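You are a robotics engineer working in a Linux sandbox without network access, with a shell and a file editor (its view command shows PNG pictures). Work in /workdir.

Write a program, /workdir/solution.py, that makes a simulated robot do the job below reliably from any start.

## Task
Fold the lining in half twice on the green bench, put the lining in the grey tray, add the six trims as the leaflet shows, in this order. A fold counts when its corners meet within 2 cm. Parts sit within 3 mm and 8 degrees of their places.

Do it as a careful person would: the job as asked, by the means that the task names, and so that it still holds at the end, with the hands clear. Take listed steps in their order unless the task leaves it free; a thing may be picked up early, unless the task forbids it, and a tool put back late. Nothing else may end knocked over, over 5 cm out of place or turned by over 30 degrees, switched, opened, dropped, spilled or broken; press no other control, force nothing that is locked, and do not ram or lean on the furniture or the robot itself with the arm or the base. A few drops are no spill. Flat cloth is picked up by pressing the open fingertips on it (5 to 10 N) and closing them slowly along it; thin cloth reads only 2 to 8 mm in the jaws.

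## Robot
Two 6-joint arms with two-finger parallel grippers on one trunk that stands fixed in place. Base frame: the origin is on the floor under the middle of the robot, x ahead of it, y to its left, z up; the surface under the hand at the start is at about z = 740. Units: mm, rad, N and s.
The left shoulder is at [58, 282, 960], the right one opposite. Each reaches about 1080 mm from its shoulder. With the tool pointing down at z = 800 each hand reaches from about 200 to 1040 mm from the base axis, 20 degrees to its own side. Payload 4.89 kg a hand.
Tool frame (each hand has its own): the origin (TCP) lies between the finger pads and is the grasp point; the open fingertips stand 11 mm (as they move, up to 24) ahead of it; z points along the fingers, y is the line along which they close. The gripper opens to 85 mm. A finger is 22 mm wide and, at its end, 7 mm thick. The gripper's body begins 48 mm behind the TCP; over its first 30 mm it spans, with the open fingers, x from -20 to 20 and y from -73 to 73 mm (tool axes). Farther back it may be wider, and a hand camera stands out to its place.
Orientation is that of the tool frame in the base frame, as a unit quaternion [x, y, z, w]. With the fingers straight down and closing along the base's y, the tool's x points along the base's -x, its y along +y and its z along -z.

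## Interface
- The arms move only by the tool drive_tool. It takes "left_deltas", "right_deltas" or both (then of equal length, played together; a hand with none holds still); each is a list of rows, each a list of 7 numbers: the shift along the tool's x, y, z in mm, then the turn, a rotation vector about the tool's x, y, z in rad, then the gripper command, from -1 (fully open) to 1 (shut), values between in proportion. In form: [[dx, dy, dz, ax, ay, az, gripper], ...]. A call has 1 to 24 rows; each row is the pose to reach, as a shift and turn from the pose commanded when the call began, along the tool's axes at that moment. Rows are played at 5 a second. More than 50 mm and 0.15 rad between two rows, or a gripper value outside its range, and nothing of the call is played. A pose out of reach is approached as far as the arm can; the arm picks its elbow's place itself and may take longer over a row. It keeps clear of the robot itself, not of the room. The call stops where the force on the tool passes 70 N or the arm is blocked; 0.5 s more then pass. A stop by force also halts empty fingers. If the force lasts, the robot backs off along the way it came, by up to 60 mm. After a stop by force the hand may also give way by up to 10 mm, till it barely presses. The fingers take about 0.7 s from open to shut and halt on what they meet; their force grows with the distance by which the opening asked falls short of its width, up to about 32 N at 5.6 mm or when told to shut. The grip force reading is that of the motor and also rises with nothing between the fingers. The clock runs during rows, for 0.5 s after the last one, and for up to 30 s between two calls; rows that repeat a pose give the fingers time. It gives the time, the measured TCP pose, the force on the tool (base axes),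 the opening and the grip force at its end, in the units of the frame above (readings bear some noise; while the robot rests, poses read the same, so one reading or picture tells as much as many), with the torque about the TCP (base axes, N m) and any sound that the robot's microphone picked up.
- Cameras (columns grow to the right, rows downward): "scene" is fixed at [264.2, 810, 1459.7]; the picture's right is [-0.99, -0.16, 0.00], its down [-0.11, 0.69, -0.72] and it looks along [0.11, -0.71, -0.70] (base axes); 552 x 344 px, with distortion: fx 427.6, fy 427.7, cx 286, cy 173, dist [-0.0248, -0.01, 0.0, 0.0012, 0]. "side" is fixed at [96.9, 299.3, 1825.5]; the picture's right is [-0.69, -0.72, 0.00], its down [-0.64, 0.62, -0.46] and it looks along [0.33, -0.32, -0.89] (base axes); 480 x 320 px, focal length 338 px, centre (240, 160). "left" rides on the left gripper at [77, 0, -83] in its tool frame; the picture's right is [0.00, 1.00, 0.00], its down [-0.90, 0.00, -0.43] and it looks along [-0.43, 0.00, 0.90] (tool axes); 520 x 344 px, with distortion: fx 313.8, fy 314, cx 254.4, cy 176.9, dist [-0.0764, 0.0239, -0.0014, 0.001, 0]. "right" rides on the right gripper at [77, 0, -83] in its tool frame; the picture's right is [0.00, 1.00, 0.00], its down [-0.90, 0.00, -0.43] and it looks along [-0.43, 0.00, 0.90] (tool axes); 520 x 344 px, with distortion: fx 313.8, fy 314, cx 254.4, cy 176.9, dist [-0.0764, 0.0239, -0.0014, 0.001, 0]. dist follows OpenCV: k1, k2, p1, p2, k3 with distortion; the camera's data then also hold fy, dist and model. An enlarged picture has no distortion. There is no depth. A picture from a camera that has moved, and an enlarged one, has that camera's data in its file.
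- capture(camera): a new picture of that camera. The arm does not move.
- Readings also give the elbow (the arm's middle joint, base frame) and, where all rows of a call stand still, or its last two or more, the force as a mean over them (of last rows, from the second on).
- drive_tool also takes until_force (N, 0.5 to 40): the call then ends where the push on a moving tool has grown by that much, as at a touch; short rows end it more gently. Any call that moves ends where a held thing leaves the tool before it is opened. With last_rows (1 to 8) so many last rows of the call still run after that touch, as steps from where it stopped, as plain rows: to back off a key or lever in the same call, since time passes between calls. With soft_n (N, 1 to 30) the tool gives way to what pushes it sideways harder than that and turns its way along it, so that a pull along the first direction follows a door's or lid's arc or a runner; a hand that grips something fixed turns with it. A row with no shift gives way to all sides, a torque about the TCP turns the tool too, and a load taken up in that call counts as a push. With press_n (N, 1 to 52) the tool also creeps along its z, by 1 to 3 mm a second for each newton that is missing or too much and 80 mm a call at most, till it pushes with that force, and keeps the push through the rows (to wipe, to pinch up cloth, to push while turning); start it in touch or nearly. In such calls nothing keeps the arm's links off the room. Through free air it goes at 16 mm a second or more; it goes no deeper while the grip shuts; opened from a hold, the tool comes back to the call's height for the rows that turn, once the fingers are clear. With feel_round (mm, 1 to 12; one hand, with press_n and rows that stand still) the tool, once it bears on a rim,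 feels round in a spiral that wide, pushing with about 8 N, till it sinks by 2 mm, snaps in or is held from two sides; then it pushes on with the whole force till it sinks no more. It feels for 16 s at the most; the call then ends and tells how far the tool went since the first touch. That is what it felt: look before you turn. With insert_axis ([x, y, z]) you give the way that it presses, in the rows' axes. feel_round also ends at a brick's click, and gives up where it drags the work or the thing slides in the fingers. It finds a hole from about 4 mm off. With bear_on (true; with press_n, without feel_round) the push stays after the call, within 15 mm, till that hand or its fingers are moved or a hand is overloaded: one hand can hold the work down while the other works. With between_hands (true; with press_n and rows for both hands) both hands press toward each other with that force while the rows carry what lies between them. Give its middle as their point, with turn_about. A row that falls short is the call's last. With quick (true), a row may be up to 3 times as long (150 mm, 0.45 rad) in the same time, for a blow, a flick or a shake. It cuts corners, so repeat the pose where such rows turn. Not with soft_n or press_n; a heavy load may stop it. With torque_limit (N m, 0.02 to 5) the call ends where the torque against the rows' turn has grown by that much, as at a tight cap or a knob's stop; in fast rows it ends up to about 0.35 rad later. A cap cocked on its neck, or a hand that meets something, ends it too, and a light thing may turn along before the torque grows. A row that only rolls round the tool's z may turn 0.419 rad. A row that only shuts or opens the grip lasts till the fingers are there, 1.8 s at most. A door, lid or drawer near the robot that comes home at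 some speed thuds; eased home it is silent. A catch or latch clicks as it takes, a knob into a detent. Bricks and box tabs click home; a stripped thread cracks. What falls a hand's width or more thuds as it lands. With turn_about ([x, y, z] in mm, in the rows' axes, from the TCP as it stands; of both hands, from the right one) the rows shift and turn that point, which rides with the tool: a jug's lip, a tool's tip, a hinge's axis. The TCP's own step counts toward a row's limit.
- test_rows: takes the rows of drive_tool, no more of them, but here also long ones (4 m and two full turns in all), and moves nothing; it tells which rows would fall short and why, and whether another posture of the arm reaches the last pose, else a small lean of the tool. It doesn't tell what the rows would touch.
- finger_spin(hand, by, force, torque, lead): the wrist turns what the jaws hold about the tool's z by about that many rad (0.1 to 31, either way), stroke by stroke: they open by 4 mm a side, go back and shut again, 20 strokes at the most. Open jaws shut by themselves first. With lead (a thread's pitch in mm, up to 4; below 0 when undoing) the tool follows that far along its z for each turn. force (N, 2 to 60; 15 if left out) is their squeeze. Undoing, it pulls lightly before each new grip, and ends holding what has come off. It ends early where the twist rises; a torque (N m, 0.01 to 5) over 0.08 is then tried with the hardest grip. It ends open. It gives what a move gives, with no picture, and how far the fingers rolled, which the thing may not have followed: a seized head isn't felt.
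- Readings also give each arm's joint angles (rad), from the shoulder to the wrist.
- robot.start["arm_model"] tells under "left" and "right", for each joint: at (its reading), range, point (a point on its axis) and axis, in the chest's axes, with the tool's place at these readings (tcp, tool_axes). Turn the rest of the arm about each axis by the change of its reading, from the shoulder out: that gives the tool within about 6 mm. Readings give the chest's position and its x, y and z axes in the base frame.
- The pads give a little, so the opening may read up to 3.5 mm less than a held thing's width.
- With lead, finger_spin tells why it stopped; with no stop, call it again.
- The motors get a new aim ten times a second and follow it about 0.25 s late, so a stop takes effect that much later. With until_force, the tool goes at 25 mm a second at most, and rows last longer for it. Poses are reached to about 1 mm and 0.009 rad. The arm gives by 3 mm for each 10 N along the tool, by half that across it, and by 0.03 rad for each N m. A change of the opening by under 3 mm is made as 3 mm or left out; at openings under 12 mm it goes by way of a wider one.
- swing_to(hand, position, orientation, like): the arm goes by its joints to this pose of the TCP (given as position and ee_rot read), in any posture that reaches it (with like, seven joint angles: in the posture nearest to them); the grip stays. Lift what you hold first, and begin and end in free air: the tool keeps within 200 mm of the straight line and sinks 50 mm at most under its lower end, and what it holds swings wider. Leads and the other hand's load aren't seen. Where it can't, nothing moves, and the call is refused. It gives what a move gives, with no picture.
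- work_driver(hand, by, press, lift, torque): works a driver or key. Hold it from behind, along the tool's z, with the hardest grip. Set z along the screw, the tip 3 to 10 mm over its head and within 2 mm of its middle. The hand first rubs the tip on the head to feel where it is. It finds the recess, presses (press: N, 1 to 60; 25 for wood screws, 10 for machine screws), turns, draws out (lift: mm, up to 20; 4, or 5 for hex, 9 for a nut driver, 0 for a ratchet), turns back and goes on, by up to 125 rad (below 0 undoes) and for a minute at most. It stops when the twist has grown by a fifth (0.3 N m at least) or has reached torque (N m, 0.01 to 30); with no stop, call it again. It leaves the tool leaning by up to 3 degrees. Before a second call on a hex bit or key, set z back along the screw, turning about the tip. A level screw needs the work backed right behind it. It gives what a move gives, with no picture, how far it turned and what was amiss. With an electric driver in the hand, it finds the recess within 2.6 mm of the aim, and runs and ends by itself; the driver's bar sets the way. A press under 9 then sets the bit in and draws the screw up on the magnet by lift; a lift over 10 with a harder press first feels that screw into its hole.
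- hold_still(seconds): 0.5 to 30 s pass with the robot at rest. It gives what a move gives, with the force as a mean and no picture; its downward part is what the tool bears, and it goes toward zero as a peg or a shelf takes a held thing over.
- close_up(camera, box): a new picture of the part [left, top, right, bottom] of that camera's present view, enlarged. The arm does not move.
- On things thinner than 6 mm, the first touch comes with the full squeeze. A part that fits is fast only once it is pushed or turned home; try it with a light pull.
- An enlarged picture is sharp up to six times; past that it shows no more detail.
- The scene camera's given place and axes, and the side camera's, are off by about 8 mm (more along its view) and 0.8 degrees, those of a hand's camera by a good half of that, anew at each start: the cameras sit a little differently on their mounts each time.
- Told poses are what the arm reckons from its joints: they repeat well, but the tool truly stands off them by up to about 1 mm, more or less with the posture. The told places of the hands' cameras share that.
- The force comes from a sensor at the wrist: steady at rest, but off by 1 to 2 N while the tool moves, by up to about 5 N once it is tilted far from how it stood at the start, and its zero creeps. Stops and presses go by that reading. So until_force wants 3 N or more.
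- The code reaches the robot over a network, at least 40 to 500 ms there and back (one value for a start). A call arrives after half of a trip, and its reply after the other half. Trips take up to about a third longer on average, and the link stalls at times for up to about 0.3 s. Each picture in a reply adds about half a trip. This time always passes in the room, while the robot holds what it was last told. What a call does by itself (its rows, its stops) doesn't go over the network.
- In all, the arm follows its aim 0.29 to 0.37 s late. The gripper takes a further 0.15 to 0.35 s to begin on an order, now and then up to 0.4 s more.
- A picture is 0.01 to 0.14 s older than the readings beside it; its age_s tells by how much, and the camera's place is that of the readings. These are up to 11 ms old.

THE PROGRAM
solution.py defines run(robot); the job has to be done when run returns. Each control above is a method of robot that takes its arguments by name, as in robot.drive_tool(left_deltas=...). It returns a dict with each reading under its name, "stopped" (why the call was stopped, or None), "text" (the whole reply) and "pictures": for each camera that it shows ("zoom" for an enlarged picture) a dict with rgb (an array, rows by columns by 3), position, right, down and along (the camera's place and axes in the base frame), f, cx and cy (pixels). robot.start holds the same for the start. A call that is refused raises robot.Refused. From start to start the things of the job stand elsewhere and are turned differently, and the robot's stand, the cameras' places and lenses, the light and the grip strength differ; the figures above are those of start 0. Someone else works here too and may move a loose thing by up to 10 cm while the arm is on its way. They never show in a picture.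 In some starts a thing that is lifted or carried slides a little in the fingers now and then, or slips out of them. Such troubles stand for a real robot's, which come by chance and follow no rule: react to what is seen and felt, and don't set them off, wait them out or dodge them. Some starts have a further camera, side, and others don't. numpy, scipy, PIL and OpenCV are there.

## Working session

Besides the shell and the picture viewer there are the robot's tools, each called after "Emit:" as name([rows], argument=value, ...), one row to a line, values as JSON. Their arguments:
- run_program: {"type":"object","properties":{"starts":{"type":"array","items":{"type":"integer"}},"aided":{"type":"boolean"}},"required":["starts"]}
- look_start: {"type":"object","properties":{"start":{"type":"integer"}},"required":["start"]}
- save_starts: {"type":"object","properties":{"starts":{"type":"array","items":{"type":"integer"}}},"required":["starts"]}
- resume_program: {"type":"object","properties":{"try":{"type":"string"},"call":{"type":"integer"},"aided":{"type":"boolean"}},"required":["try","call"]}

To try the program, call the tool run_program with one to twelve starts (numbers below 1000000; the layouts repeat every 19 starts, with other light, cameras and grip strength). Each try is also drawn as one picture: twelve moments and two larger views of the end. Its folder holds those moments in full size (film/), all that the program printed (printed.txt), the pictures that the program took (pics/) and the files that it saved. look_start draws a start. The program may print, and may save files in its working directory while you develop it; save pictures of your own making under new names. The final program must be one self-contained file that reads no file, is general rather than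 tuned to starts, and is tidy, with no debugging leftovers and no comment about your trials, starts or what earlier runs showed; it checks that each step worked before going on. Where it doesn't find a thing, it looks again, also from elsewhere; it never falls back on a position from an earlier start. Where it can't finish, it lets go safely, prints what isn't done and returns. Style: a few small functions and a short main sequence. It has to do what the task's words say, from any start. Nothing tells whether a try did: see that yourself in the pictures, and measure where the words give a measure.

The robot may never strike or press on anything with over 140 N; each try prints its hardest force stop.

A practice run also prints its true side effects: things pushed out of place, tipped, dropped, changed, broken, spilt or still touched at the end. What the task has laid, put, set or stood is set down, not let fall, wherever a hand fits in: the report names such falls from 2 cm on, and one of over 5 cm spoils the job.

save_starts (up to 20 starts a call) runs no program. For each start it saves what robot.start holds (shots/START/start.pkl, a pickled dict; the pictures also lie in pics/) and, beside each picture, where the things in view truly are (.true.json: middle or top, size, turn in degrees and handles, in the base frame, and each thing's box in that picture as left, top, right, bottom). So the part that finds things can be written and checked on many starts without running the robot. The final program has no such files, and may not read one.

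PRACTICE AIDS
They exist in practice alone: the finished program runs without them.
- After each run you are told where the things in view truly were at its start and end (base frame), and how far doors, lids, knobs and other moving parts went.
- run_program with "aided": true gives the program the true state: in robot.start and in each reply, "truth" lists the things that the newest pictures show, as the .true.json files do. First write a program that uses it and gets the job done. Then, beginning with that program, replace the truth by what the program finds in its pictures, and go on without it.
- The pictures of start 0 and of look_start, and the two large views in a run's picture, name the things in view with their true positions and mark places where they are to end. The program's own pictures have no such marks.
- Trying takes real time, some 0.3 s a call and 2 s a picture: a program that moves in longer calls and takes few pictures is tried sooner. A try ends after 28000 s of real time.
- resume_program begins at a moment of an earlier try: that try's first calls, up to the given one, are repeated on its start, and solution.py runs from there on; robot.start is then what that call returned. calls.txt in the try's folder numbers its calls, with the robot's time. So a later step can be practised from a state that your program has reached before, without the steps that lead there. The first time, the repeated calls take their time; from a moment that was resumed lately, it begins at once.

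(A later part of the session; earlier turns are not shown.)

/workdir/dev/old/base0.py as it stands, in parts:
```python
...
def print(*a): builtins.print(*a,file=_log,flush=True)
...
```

Emit:
run_program(starts=[382,383,385,387,388,389,390,391,392,393,395,397], aided=true)

```text
start 382: the program crashed; ended at 57 s after 44 calls; force stops 0; side effects: none; picture: runs/051_start382/film.png
truly, at the start (base frame, mm): lining middle [426.0, -448.0, 758.0], its own corners [[394.0, -480.0, 741.0], [342.0, -437.0, 755.0], [368.0, -394.0, 745.0], [524.0, -515.0, 741.0]], 27% lying open; green bench top [620.0, 125.0, 740.0], turned 90.0 degrees; grey tray top [360.0, 170.0, 746.0], turned -90.0 degrees; small webbing roll middle [582.0, 346.0, 760.0], turned -114.0 degrees; small thread cone middle [529.0, 421.0, 788.0], turned 93.0 degrees; zip tape roll middle [418.0, 372.0, 764.0], turned -18.0 degrees; wound bobbin middle [312.0, 428.0, 755.0], turned -132.0 degrees; wound bobbin middle [407.0, 433.0, 755.0], turned 87.0 degrees; strap buckle middle [295.0, 350.0, 759.0], turned 19.0 degrees; tray leaflet middle [690.0, -10.0, 873.0], turned -90.0 degrees; grey tray middle [420.0, 170.0, 774.0], turned -90.0 degrees; trims board middle [415.0, 390.0, 747.0], turned -90.0 degrees
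truly, at the end (base frame, mm): lining middle [426.0, -448.0, 758.0], its own corners [[394.0, -480.0, 741.0], [342.0, -437.0, 755.0], [368.0, -394.0, 745.0], [524.0, -515.0, 741.0]], 27% lying open; green bench top [620.0, 125.0, 740.0], turned 90.0 degrees; grey tray top [360.0, 170.0, 746.0], turned -90.0 degrees; small webbing roll middle [582.0, 346.0, 760.0], turned -114.0 degrees; small thread cone middle [529.0, 421.0, 788.0], turned 93.0 degrees; zip tape roll middle [418.0, 372.0, 764.0], turned -18.0 degrees; wound bobbin middle [312.0, 428.0, 755.0], turned -132.0 degrees; wound bobbin middle [407.0, 433.0, 755.0], turned 87.0 degrees; strap buckle middle [295.0, 350.0, 759.0], turned 19.0 degrees; trims board middle [415.0, 390.0, 747.0], turned -90.0 degrees; grey tray middle [420.0, 170.0, 774.0], turned -90.0 degrees
Traceback (most recent call last):
  File "solution.py", line 877, in run
    lining = spread_out(rig, bench); tlog('RESULT spread')
             ^^^^^^^^^^
NameError: name 'spread_out' is not defined

start 383: the program crashed; ended at 75 s after 44 calls; force stops 0; side effects: none; picture: runs/051_start383/film.png
truly, at the start (base frame, mm): lining middle [524.0, -470.0, 755.0], its own corners [[510.0, -512.0, 741.0], [435.0, -485.0, 744.0], [473.0, -320.0, 741.0], [630.0, -528.0, 741.0]], 36% lying open; green bench top [720.0, 25.0, 740.0], turned 90.0 degrees; grey tray top [460.0, 70.0, 746.0], turned -90.0 degrees; small webbing roll middle [608.0, 373.0, 760.0], turned -4.0 degrees; small thread cone middle [434.0, 339.0, 788.0], turned 68.0 degrees; zip tape roll middle [547.0, 258.0, 764.0], turned -88.0 degrees; wound bobbin middle [497.0, 314.0, 755.0], turned 154.0 degrees; wound bobbin middle [479.0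, 265.0, 755.0], turned -88.0 degrees; strap buckle middle [360.0, 263.0, 753.0], turned -165.0 degrees; grey tray middle [520.0, 70.0, 774.0], turned -90.0 degrees; trims board middle [531.0, 292.0, 747.0], turned -88.0 degrees; tray leaflet middle [790.0, -110.0, 873.0], turned -90.0 degrees; roll of pouch cloth middle [954.0, -500.0, 782.0], turned -180.0 degrees
truly, at the end (base frame, mm): lining middle [524.0, -470.0, 755.0], its own corners [[510.0, -512.0, 741.0], [435.0, -485.0, 744.0], [473.0, -320.0, 741.0], [630.0, -528.0, 741.0]], 36% lying open; green bench top [720.0, 25.0, 740.0], turned 90.0 degrees; grey tray top [460.0, 70.0, 746.0], turned -90.0 degrees; small webbing roll middle [608.0, 373.0, 760.0], turned -4.0 degrees; small thread cone middle [434.0, 339.0, 788.0], turned 68.0 degrees; zip tape roll middle [547.0, 258.0, 764.0], turned -88.0 degrees; wound bobbin middle [497.0, 314.0, 755.0], turned 154.0 degrees; wound bobbin middle [479.0, 265.0, 755.0], turned -88.0 degrees; strap buckle middle [360.0, 263.0, 753.0], turned -165.0 degrees; trims board middle [531.0, 292.0, 747.0], turned -88.0 degrees
Traceback (most recent call last):
  File "solution.py", line 877, in run
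    lining = spread_out(rig, bench); tlog('RESULT spread')
             ^^^^^^^^^^
NameError: name 'spread_out' is not defined

start 385: the program crashed; ended at 65 s after 44 calls; force stops 0; side effects: none; picture: runs/051_start385/film.png
truly, at the start (base frame, mm): lining middle [456.0, -364.0, 753.0], its own corners [[418.0, -397.0, 741.0], [369.0, -333.0, 741.0], [444.0, -219.0, 741.0], [556.0, -455.0, 741.0]], 38% lying open; green bench top [620.0, 125.0, 740.0], turned 90.0 degrees; grey tray top [360.0, 170.0, 746.0], turned -90.0 degrees; small webbing roll middle [545.0, 360.0, 761.0], turned -87.0 degrees; small thread cone middle [517.0, 528.0, 759.0], turned -20.0 degrees; zip tape roll middle [421.0, 362.0, 764.0], turned 98.0 degrees; wound bobbin middle [363.0, 426.0, 755.0], turned -87.0 degrees; wound bobbin middle [336.0, 363.0, 755.0], turned 163.0 degrees; strap buckle middle [274.0, 382.0, 758.0], turned 118.0 degrees; tray leaflet middle [690.0, -10.0, 873.0], turned -90.0 degrees; grey tray middle [420.0, 170.0, 774.0], turned -90.0 degrees; trims board middle [418.0, 389.0, 747.0], turned -87.0 degrees; roll of pouch cloth middle [854.0, -400.0, 782.0], turned -180.0 degrees
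truly, at the end (base frame, mm): lining middle [456.0, -364.0, 753.0], its own corners [[418.0, -397.0, 741.0], [369.0, -333.0, 741.0], [444.0, -219.0, 741.0], [556.0, -455.0, 741.0]], 38% lying open; green bench top [620.0, 125.0, 740.0], turned 90.0 degrees; grey tray top [360.0, 170.0, 746.0], turned -90.0 degrees; small webbing roll middle [545.0, 360.0, 761.0], turned -87.0 degrees; small thread cone middle [517.0, 528.0, 759.0], turned -20.0 degrees; zip tape roll middle [421.0, 362.0, 764.0], turned 98.0 degrees; wound bobbin middle [363.0, 426.0, 755.0], turned -87.0 degrees; wound bobbin middle [336.0, 363.0, 755.0], turned 163.0 degrees; strap buckle middle [274.0, 382.0, 758.0], turned 118.0 degrees; trims board middle [418.0, 389.0, 747.0], turned -87.0 degrees; grey tray middle [420.0, 170.0, 774.0], turned -90.0 degrees
Traceback (most recent call last):
  File "solution.py", line 877, in run
    lining = spread_out(rig, bench); tlog('RESULT spread')
             ^^^^^^^^^^
NameError: name 'spread_out' is not defined

start 387: the program crashed; ended at 55 s after 44 calls; force stops 0; side effects: none; picture: runs/051_start387/film.png
truly, at the start (base frame, mm): lining middle [359.0, -552.0, 758.0], its own corners [[320.0, -564.0, 741.0], [282.0, -499.0, 750.0], [344.0, -476.0, 791.0], [409.0, -661.0, 741.0]], 29% lying open; green bench top [620.0, 25.0, 740.0], turned 90.0 degrees; grey tray top [360.0, 70.0, 746.0], turned -90.0 degrees; small webbing roll middle [563.0, 351.0, 761.0], turned -111.0 degrees; small thread cone middle [469.0, 332.0, 788.0], turned -87.0 degrees; zip tape roll middle [418.0, 257.0, 764.0], turned -87.0 degrees; wound bobbin middle [400.0, 317.0, 755.0], turned -38.0 degrees; wound bobbin middle [350.0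, 264.0, 755.0], turned -87.0 degrees; strap buckle middle [271.0, 353.0, 755.0], turned 64.0 degrees; grey tray middle [420.0, 70.0, 774.0], turned -90.0 degrees; trims board middle [401.0, 291.0, 747.0], turned -87.0 degrees; tray leaflet middle [690.0, -110.0, 873.0], turned -90.0 degrees
truly, at the end (base frame, mm): lining middle [359.0, -552.0, 758.0], its own corners [[320.0, -564.0, 741.0], [282.0, -499.0, 750.0], [344.0, -476.0, 791.0], [409.0, -661.0, 741.0]], 29% lying open; green bench top [620.0, 25.0, 740.0], turned 90.0 degrees; grey tray top [360.0, 70.0, 746.0], turned -90.0 degrees; small webbing roll middle [563.0, 351.0, 761.0], turned -111.0 degrees; small thread cone middle [469.0, 332.0, 788.0], turned -87.0 degrees; zip tape roll middle [418.0, 257.0, 764.0], turned -87.0 degrees; wound bobbin middle [400.0, 317.0, 755.0], turned -38.0 degrees; wound bobbin middle [350.0, 264.0, 755.0], turned -87.0 degrees; strap buckle middle [271.0, 353.0, 755.0], turned 64.0 degrees; trims board middle [401.0, 291.0, 747.0], turned -87.0 degrees
Traceback (most recent call last):
  File "solution.py", line 877, in run
    lining = spread_out(rig, bench); tlog('RESULT spread')
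             ^^^^^^^^^^
NameError: name 'spread_out' is not defined

start 388: the program crashed; ended at 53 s after 44 calls; force stops 0; side effects: none; picture: runs/051_start388/film.png
truly, at the start (base frame, mm): lining middle [442.0, -526.0, 756.0], its own corners [[397.0, -546.0, 741.0], [368.0, -474.0, 748.0], [443.0, -446.0, 747.0], [493.0, -634.0, 741.0]], 32% lying open; green bench top [670.0, 75.0, 740.0], turned 90.0 degrees; grey tray top [410.0, 120.0, 746.0], turned -90.0 degrees; small webbing roll middle [634.0, 401.0, 759.0], turned -174.0 degrees; small thread cone middle [489.0, 402.0, 788.0], turned -18.0 degrees; zip tape roll middle [480.0, 305.0, 764.0], turned -90.0 degrees; wound bobbin middle [418.0, 344.0, 755.0], turned 171.0 degrees; wound bobbin middle [373.0, 383.0, 755.0], turned -103.0 degrees; strap buckle middle [565.0, 313.0, 755.0], turned 3.0 degrees; tray leaflet middle [740.0, -60.0, 873.0], turned -90.0 degrees; trims board middle [465.0, 340.0, 747.0], turned -90.0 degrees; grey tray middle [470.0, 120.0, 774.0], turned -90.0 degrees; roll of pouch cloth middle [904.0, -450.0, 782.0], turned -180.0 degrees
truly, at the end (base frame, mm): lining middle [442.0, -526.0, 756.0], its own corners [[397.0, -546.0, 741.0], [368.0, -474.0, 748.0], [443.0, -446.0, 747.0], [493.0, -634.0, 741.0]], 32% lying open; green bench top [670.0, 75.0, 740.0], turned 90.0 degrees; grey tray top [410.0, 120.0, 746.0], turned -90.0 degrees; small webbing roll middle [634.0, 401.0, 759.0], turned -174.0 degrees; small thread cone middle [489.0, 402.0, 788.0], turned -18.0 degrees; zip tape roll middle [480.0, 305.0, 764.0], turned -90.0 degrees; wound bobbin middle [418.0, 344.0, 755.0], turned 171.0 degrees; wound bobbin middle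 [373.0, 383.0, 755.0], turned -103.0 degrees; strap buckle middle [565.0, 313.0, 755.0], turned 3.0 degrees; trims board middle [465.0, 340.0, 747.0], turned -90.0 degrees; grey tray middle [470.0, 120.0, 774.0], turned -90.0 degrees
Traceback (most recent call last):
  File "solution.py", line 877, in run
    lining = spread_out(rig, bench); tlog('RESULT spread')
             ^^^^^^^^^^
NameError: name 'spread_out' is not defined

start 389: the program crashed; ended at 66 s after 44 calls; force stops 0; side effects: none; picture: runs/051_start389/film.png
truly, at the start (base frame, mm): lining middle [388.0, -389.0, 755.0], its own corners [[360.0, -418.0, 741.0], [299.0, -371.0, 745.0], [355.0, -286.0, 741.0], [481.0, -476.0, 741.0]], 32% lying open; green bench top [620.0, 175.0, 740.0], turned 90.0 degrees; grey tray top [360.0, 220.0, 746.0], turned -90.0 degrees; small webbing roll middle [570.0, 451.0, 761.0], turned 163.0 degrees; small thread cone middle [461.0, 476.0, 788.0], turned -113.0 degrees; zip tape roll middle [417.0, 391.0, 764.0], turned -4.0 degrees; wound bobbin middle [399.0, 465.0, 755.0], turned 105.0 degrees; wound bobbin middle [362.0, 415.0, 755.0], turned -90.0 degrees; strap buckle middle [279.0, 424.0, 759.0], turned 163.0 degrees; tray leaflet middle [690.0, 40.0, 873.0], turned -90.0 degrees; trims board middle [415.0, 440.0, 747.0], turned -90.0 degrees; roll of pouch cloth middle [854.0, -350.0, 782.0], turned -180.0 degrees; grey tray middle [420.0, 220.0, 774.0], turned -90.0 degrees
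truly, at the end (base frame, mm): lining middle [388.0, -389.0, 755.0], its own corners [[360.0, -418.0, 741.0], [299.0, -371.0, 745.0], [355.0, -286.0, 741.0], [481.0, -476.0, 741.0]], 32% lying open; green bench top [620.0, 175.0, 740.0], turned 90.0 degrees; grey tray top [360.0, 220.0, 746.0], turned -90.0 degrees; small webbing roll middle [570.0, 451.0, 761.0], turned 163.0 degrees; small thread cone middle [461.0, 476.0, 788.0], turned -113.0 degrees; zip tape roll middle [417.0, 391.0, 764.0], turned -4.0 degrees; wound bobbin middle [399.0, 465.0, 755.0], turned 105.0 degrees; wound bobbin middle [362.0, 415.0, 755.0], turned -90.0 degrees; strap buckle middle [279.0, 424.0, 759.0], turned 163.0 degrees; trims board middle [415.0, 440.0, 747.0], turned -90.0 degrees; grey tray middle [420.0, 220.0, 774.0], turned -90.0 degrees
Traceback (most recent call last):
  File "solution.py", line 877, in run
    lining = spread_out(rig, bench); tlog('RESULT spread')
             ^^^^^^^^^^
NameError: name 'spread_out' is not defined

start 390: the program crashed; ended at 61 s after 44 calls; force stops 0; side effects: none; picture: runs/051_start390/film.png
truly, at the start (base frame, mm): lining middle [487.0, -411.0, 754.0], its own corners [[447.0, -431.0, 741.0], [411.0, -368.0, 745.0], [550.0, -257.0, 741.0], [549.0, -514.0, 741.0]], 37% lying open; green bench top [670.0, 75.0, 740.0], turned 90.0 degrees; grey tray top [410.0, 120.0, 746.0], turned -90.0 degrees; small webbing roll middle [603.0, 414.0, 760.0], turned 78.0 degrees; small thread cone middle [338.0, 397.0, 788.0], turned 24.0 degrees; zip tape roll middle [472.0, 302.0, 764.0], turned -90.0 degrees; wound bobbin middle [466.0, 378.0, 755.0], turned 28.0 degrees; wound bobbin middle [405.0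, 376.0, 755.0], turned 53.0 degrees; strap buckle middle [303.0, 286.0, 755.0], turned 1.0 degrees; tray leaflet middle [740.0, -60.0, 873.0], turned -90.0 degrees; grey tray middle [470.0, 120.0, 774.0], turned -90.0 degrees; trims board middle [457.0, 337.0, 747.0], turned -90.0 degrees; roll of pouch cloth middle [904.0, -450.0, 782.0], turned -180.0 degrees
truly, at the end (base frame, mm): lining middle [487.0, -411.0, 754.0], its own corners [[447.0, -431.0, 741.0], [411.0, -368.0, 745.0], [550.0, -257.0, 741.0], [549.0, -514.0, 741.0]], 37% lying open; green bench top [670.0, 75.0, 740.0], turned 90.0 degrees; grey tray top [410.0, 120.0, 746.0], turned -90.0 degrees; small webbing roll middle [603.0, 414.0, 760.0], turned 78.0 degrees; small thread cone middle [338.0, 397.0, 788.0], turned 24.0 degrees; zip tape roll middle [472.0, 302.0, 764.0], turned -90.0 degrees; wound bobbin middle [466.0, 378.0, 755.0], turned 28.0 degrees; wound bobbin middle [405.0, 376.0, 755.0], turned 53.0 degrees; strap buckle middle [303.0, 286.0, 755.0], turned 1.0 degrees; trims board middle [457.0, 337.0, 747.0], turned -90.0 degrees; grey tray middle [470.0, 120.0, 774.0], turned -90.0 degrees
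Traceback (most recent call last):
  File "solution.py", line 877, in run
    lining = spread_out(rig, bench); tlog('RESULT spread')
             ^^^^^^^^^^
NameError: name 'spread_out' is not defined

start 391: the program crashed; ended at 59 s after 44 calls; force stops 0; side effects: none; picture: runs/051_start391/film.png
truly, at the start (base frame, mm): lining middle [388.0, -415.0, 755.0], its own corners [[344.0, -440.0, 741.0], [321.0, -399.0, 762.0], [378.0, -278.0, 741.0], [446.0, -497.0, 742.0]], 33% lying open; green bench top [620.0, 125.0, 740.0], turned 90.0 degrees; grey tray top [360.0, 170.0, 746.0], turned -90.0 degrees; small webbing roll middle [564.0, 363.0, 761.0], turned -71.0 degrees; small thread cone middle [534.0, 444.0, 788.0], turned 84.0 degrees; zip tape roll middle [414.0, 367.0, 764.0], turned -91.0 degrees; wound bobbin middle [392.0, 429.0, 755.0], turned -50.0 degrees; wound bobbin middle [346.0, 378.0, 755.0], turned -91.0 degrees; strap buckle middle [249.0, 362.0, 755.0], turned 133.0 degrees; tray leaflet middle [690.0, -10.0, 873.0], turned -90.0 degrees; grey tray middle [420.0, 170.0, 774.0], turned -90.0 degrees; trims board middle [400.0, 402.0, 747.0], turned -91.0 degrees; roll of pouch cloth middle [854.0, -400.0, 782.0], turned -180.0 degrees
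truly, at the end (base frame, mm): lining middle [388.0, -415.0, 755.0], its own corners [[344.0, -440.0, 741.0], [321.0, -399.0, 762.0], [378.0, -278.0, 741.0], [446.0, -497.0, 742.0]], 33% lying open; green bench top [620.0, 125.0, 740.0], turned 90.0 degrees; grey tray top [360.0, 170.0, 746.0], turned -90.0 degrees; small webbing roll middle [564.0, 363.0, 761.0], turned -71.0 degrees; small thread cone middle [534.0, 444.0, 788.0], turned 84.0 degrees; zip tape roll middle [414.0, 367.0, 764.0], turned -91.0 degrees; wound bobbin middle [392.0, 429.0, 755.0], turned -50.0 degrees; wound bobbin middle [346.0, 378.0, 755.0], turned -91.0 degrees; strap buckle middle [249.0, 362.0, 755.0], turned 133.0 degrees; trims board middle [400.0, 402.0, 747.0], turned -91.0 degrees; grey tray middle [420.0, 170.0, 774.0], turned -90.0 degrees
Traceback (most recent call last):
  File "solution.py", line 877, in run
    lining = spread_out(rig, bench); tlog('RESULT spread')
             ^^^^^^^^^^
NameError: name 'spread_out' is not defined

start 392: the program crashed; ended at 66 s after 44 calls; force stops 0; side effects: none; picture: runs/051_start392/film.png
truly, at the start (base frame, mm): lining middle [437.0, -505.0, 757.0], its own corners [[404.0, -528.0, 741.0], [350.0, -473.0, 741.0], [394.0, -463.0, 773.0], [513.0, -596.0, 741.0]], 28% lying open; green bench top [670.0, 75.0, 740.0], turned 90.0 degrees; grey tray top [410.0, 120.0, 746.0], turned -90.0 degrees; small webbing roll middle [490.0, 392.0, 761.0], turned 176.0 degrees; small thread cone middle [588.0, 473.0, 759.0], turned -164.0 degrees; zip tape roll middle [501.0, 302.0, 764.0], turned 120.0 degrees; wound bobbin middle [412.0, 380.0, 755.0], turned -90.0 degrees; wound bobbin middle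 [409.0, 332.0, 755.0], turned 83.0 degrees; strap buckle middle [327.0, 366.0, 759.0], turned 7.0 degrees; tray leaflet middle [740.0, -60.0, 873.0], turned -90.0 degrees; grey tray middle [470.0, 120.0, 774.0], turned -90.0 degrees; trims board middle [465.0, 340.0, 747.0], turned -90.0 degrees
truly, at the end (base frame, mm): lining middle [437.0, -505.0, 757.0], its own corners [[404.0, -528.0, 741.0], [350.0, -473.0, 741.0], [394.0, -463.0, 773.0], [513.0, -596.0, 741.0]], 28% lying open; green bench top [670.0, 75.0, 740.0], turned 90.0 degrees; grey tray top [410.0, 120.0, 746.0], turned -90.0 degrees; small webbing roll middle [490.0, 392.0, 761.0], turned 176.0 degrees; small thread cone middle [588.0, 473.0, 759.0], turned -164.0 degrees; zip tape roll middle [501.0, 302.0, 764.0], turned 120.0 degrees; wound bobbin middle [412.0, 380.0, 755.0], turned -90.0 degrees; wound bobbin middle [409.0, 332.0, 755.0], turned 83.0 degrees; strap buckle middle [327.0, 366.0, 759.0], turned 7.0 degrees; trims board middle [465.0, 340.0, 747.0], turned -90.0 degrees; grey tray middle [470.0, 120.0, 774.0], turned -90.0 degrees
Traceback (most recent call last):
  File "solution.py", line 877, in run
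    lining = spread_out(rig, bench); tlog('RESULT spread')
             ^^^^^^^^^^
NameError: name 'spread_out' is not defined

start 393: the program crashed; ended at 58 s after 44 calls; force stops 0; side effects: none; picture: runs/051_start393/film.png
truly, at the start (base frame, mm): lining middle [448.0, -456.0, 754.0], its own corners [[422.0, -498.0, 741.0], [353.0, -455.0, 741.0], [413.0, -302.0, 741.0], [549.0, -519.0, 741.0]], 37% lying open; green bench top [620.0, 125.0, 740.0], turned 90.0 degrees; grey tray top [360.0, 170.0, 746.0], turned -90.0 degrees; small webbing roll middle [539.0, 377.0, 761.0], turned 18.0 degrees; small thread cone middle [550.0, 485.0, 784.0], turned 137.0 degrees; zip tape roll middle [397.0, 363.0, 764.0], turned 83.0 degrees; wound bobbin middle [425.0, 426.0, 755.0], turned 8.0 degrees; wound bobbin middle [328.0, 362.0, 755.0], turned -126.0 degrees; strap buckle middle [265.0, 361.0, 755.0], turned -177.0 degrees; tray leaflet middle [690.0, -10.0, 873.0], turned -90.0 degrees; grey tray middle [420.0, 170.0, 774.0], turned -90.0 degrees; trims board middle [414.0, 404.0, 747.0], turned -94.0 degrees; roll of pouch cloth middle [854.0, -400.0, 782.0], turned -180.0 degrees
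truly, at the end (base frame, mm): lining middle [448.0, -456.0, 754.0], its own corners [[422.0, -498.0, 741.0], [353.0, -455.0, 741.0], [413.0, -302.0, 741.0], [549.0, -519.0, 741.0]], 37% lying open; green bench top [620.0, 125.0, 740.0], turned 90.0 degrees; grey tray top [360.0, 170.0, 746.0], turned -90.0 degrees; small webbing roll middle [539.0, 377.0, 761.0], turned 18.0 degrees; small thread cone middle [550.0, 485.0, 784.0], turned 137.0 degrees; zip tape roll middle [397.0, 363.0, 764.0], turned 83.0 degrees; wound bobbin middle [425.0, 426.0, 755.0], turned 8.0 degrees; wound bobbin middle [328.0, 362.0, 755.0], turned -126.0 degrees; strap buckle middle [265.0, 361.0, 755.0], turned -177.0 degrees; trims board middle [414.0, 404.0, 747.0], turned -94.0 degrees; grey tray middle [420.0, 170.0, 774.0], turned -90.0 degrees
Traceback (most recent call last):
  File "solution.py", line 877, in run
    lining = spread_out(rig, bench); tlog('RESULT spread')
             ^^^^^^^^^^
NameError: name 'spread_out' is not defined

start 395: the program crashed; ended at 63 s after 44 calls; force stops 0; side effects: none; picture: runs/051_start395/film.png
truly, at the start (base frame, mm): lining middle [479.0, -492.0, 757.0], its own corners [[443.0, -518.0, 741.0], [434.0, -497.0, 758.0], [440.0, -371.0, 741.0], [587.0, -550.0, 741.0]], 31% lying open; green bench top [670.0, 75.0, 740.0], turned 90.0 degrees; grey tray top [410.0, 120.0, 746.0], turned -90.0 degrees; small webbing roll middle [611.0, 299.0, 761.0], turned -123.0 degrees; small thread cone middle [539.0, 429.0, 784.0], turned -84.0 degrees; zip tape roll middle [480.0, 305.0, 764.0], turned -90.0 degrees; wound bobbin middle [370.0, 293.0, 755.0], turned 114.0 degrees; wound bobbin middle [411.0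, 358.0, 755.0], turned -111.0 degrees; strap buckle middle [332.0, 344.0, 760.0], turned -177.0 degrees; grey tray middle [470.0, 120.0, 774.0], turned -90.0 degrees; tray leaflet middle [740.0, -60.0, 873.0], turned -90.0 degrees; trims board middle [465.0, 340.0, 747.0], turned -90.0 degrees
truly, at the end (base frame, mm): lining middle [479.0, -492.0, 757.0], its own corners [[443.0, -518.0, 741.0], [434.0, -497.0, 758.0], [440.0, -371.0, 741.0], [587.0, -550.0, 741.0]], 31% lying open; green bench top [670.0, 75.0, 740.0], turned 90.0 degrees; grey tray top [410.0, 120.0, 746.0], turned -90.0 degrees; small webbing roll middle [611.0, 299.0, 761.0], turned -123.0 degrees; small thread cone middle [539.0, 429.0, 784.0], turned -84.0 degrees; zip tape roll middle [480.0, 305.0, 764.0], turned -90.0 degrees; wound bobbin middle [370.0, 293.0, 755.0], turned 114.0 degrees; wound bobbin middle [411.0, 358.0, 755.0], turned -111.0 degrees; strap buckle middle [332.0, 344.0, 760.0], turned -177.0 degrees; trims board middle [465.0, 340.0, 747.0], turned -90.0 degrees; grey tray middle [470.0, 120.0, 774.0], turned -90.0 degrees
Traceback (most recent call last):
  File "solution.py", line 877, in run
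    lining = spread_out(rig, bench); tlog('RESULT spread')
             ^^^^^^^^^^
NameError: name 'spread_out' is not defined

start 397: the program crashed; ended at 68 s after 44 calls; force stops 0; side effects: none; picture: runs/051_start397/film.png
truly, at the start (base frame, mm): lining middle [485.0, -383.0, 756.0], its own corners [[445.0, -404.0, 741.0], [433.0, -383.0, 754.0], [452.0, -308.0, 743.0], [557.0, -458.0, 741.0]], 26% lying open; green bench top [620.0, 125.0, 740.0], turned 90.0 degrees; grey tray top [360.0, 170.0, 746.0], turned -90.0 degrees; small webbing roll middle [543.0, 357.0, 761.0], turned -89.0 degrees; small thread cone middle [447.0, 481.0, 784.0], turned -148.0 degrees; zip tape roll middle [425.0, 341.0, 764.0], turned -79.0 degrees; wound bobbin middle [363.0, 428.0, 755.0], turned -89.0 degrees; wound bobbin middle [364.0, 363.0, 755.0], turned -89.0 degrees; strap buckle middle [275.0, 368.0, 758.0], turned 126.0 degrees; tray leaflet middle [692.0, -66.0, 873.0], turned -90.0 degrees; roll of pouch cloth middle [854.0, -400.0, 782.0], turned -180.0 degrees; grey tray middle [420.0, 170.0, 774.0], turned -90.0 degrees; trims board middle [417.0, 389.0, 747.0], turned -89.0 degrees; roll of pouch cloth middle [969.0, -410.0, 790.0], turned -180.0 degrees
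truly, at the end (base frame, mm): lining middle [485.0, -383.0, 756.0], its own corners [[445.0, -404.0, 741.0], [433.0, -383.0, 754.0], [452.0, -308.0, 743.0], [557.0, -458.0, 741.0]], 26% lying open; green bench top [620.0, 125.0, 740.0], turned 90.0 degrees; grey tray top [360.0, 170.0, 746.0], turned -90.0 degrees; small webbing roll middle [543.0, 357.0, 761.0], turned -89.0 degrees; small thread cone middle [447.0, 481.0, 784.0], turned -148.0 degrees; zip tape roll middle [425.0, 341.0, 764.0], turned -79.0 degrees; wound bobbin middle [363.0, 428.0, 755.0], turned -89.0 degrees; wound bobbin middle [364.0, 363.0, 755.0], turned -89.0 degrees; strap buckle middle [275.0, 368.0, 758.0], turned 126.0 degrees; trims board middle [417.0, 389.0, 747.0], turned -89.0 degrees; grey tray middle [420.0, 170.0, 774.0], turned -90.0 degrees
Traceback (most recent call last):
  File "solution.py", line 877, in run
    lining = spread_out(rig, bench); tlog('RESULT spread')
             ^^^^^^^^^^
NameError: name 'spread_out' is not defined
```

```bash
cd /workdir; for d in runs/051_*; do echo == $d $(grep VARIANT $d/log.txt | cut -c9-) acts: $(grep -E "\] (drag|lay_out|iron)|FAILED" $d/log.txt | sed -E 's/.*\] drag.*/d/; s/.*\] iron.*/i/; s/.*lay_out.*True.*/F/; s/.*lay_out.*False.*/C/; s/.*FAILED.*/x/' | tr -d '\n'); grep RESULT $d/log.txt | sed -E 's/ +/ /g; s/L area [0-9.]+ c\[[^]]*\]//' | cut -c1-200; done
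```

```text
== runs/051_start382 9 {} acts:
== runs/051_start383 11 {'over': 8, 'sweep': ((22, 12), (60, 10))} acts:
== runs/051_start385 0 {} acts:
== runs/051_start387 2 {'over': 8, 'sweep': ((22, 12), (60, 10))} acts:
== runs/051_start388 10 {'ll': 0, 'a1': 40} acts:
== runs/051_start389 6 {} acts:
== runs/051_start390 7 {'ll': 0, 'a1': 40} acts:
== runs/051_start391 3 {} acts:
== runs/051_start392 4 {'ll': 0, 'a1': 40} acts:
== runs/051_start393 1 {'ll': 0, 'a1': 40} acts:
== runs/051_start395 5 {'over': 8, 'sweep': ((22, 12), (60, 10))} acts:
== runs/051_start397 8 {'over': 8, 'sweep': ((22, 12), (60, 10))} acts:
```

```bash
cd /workdir; cat > dev/sub.py <<'E'
def sub(f, a, b):
    f = '/workdir/dev/' + f.replace('dev/', ''); s = open(f).read(); assert s.count(a) == 1, (f, s.count(a), a[:80]); open(f, 'w').write(s.replace(a, b))
E
cat > dev/check.py <<'E'
import dis, builtins, types, sys, os, ast
os.chdir('/workdir/tmp'); src = open('/workdir/solution.py').read(); code = compile(src, 'solution.py', 'exec'); g = {'__name__': 'x'}; exec(code, g)
def walk(c):
    for i in dis.get_instructions(c):
        if i.opname == 'LOAD_GLOBAL' and i.argval not in g and not hasattr(builtins, i.argval): print('UNDEFINED', i.argval, 'in', c.co_name)
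    for k in c.co_consts:
        if isinstance(k, types.CodeType): walk(k)
walk(code)
names = [n.name for n in ast.parse(src).body if isinstance(n, (ast.FunctionDef, ast.ClassDef))]
print('checked', len(src.split('\n')), 'lines', 'DUPLICATES', {n for n in names if names.count(n) > 1})
E
cat dev/mk; echo 'python3 /workdir/dev/check.py' >> dev/mk; PYTHONPATH=dev python3 tmp/ed.py && dev/mk e41; rm -f tmp/count_e41
```

```text
#!/bin/bash
cd /workdir; f=""; for n in "$@"; do f="$f dev/$n.py"; rm -f tmp/count_$n; done; cat dev/p[0-9]_*.py dev/dbg.py $f > solution.py; python3 -m py_compile solution.py; date
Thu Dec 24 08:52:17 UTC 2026
checked 935 lines DUPLICATES set()
```

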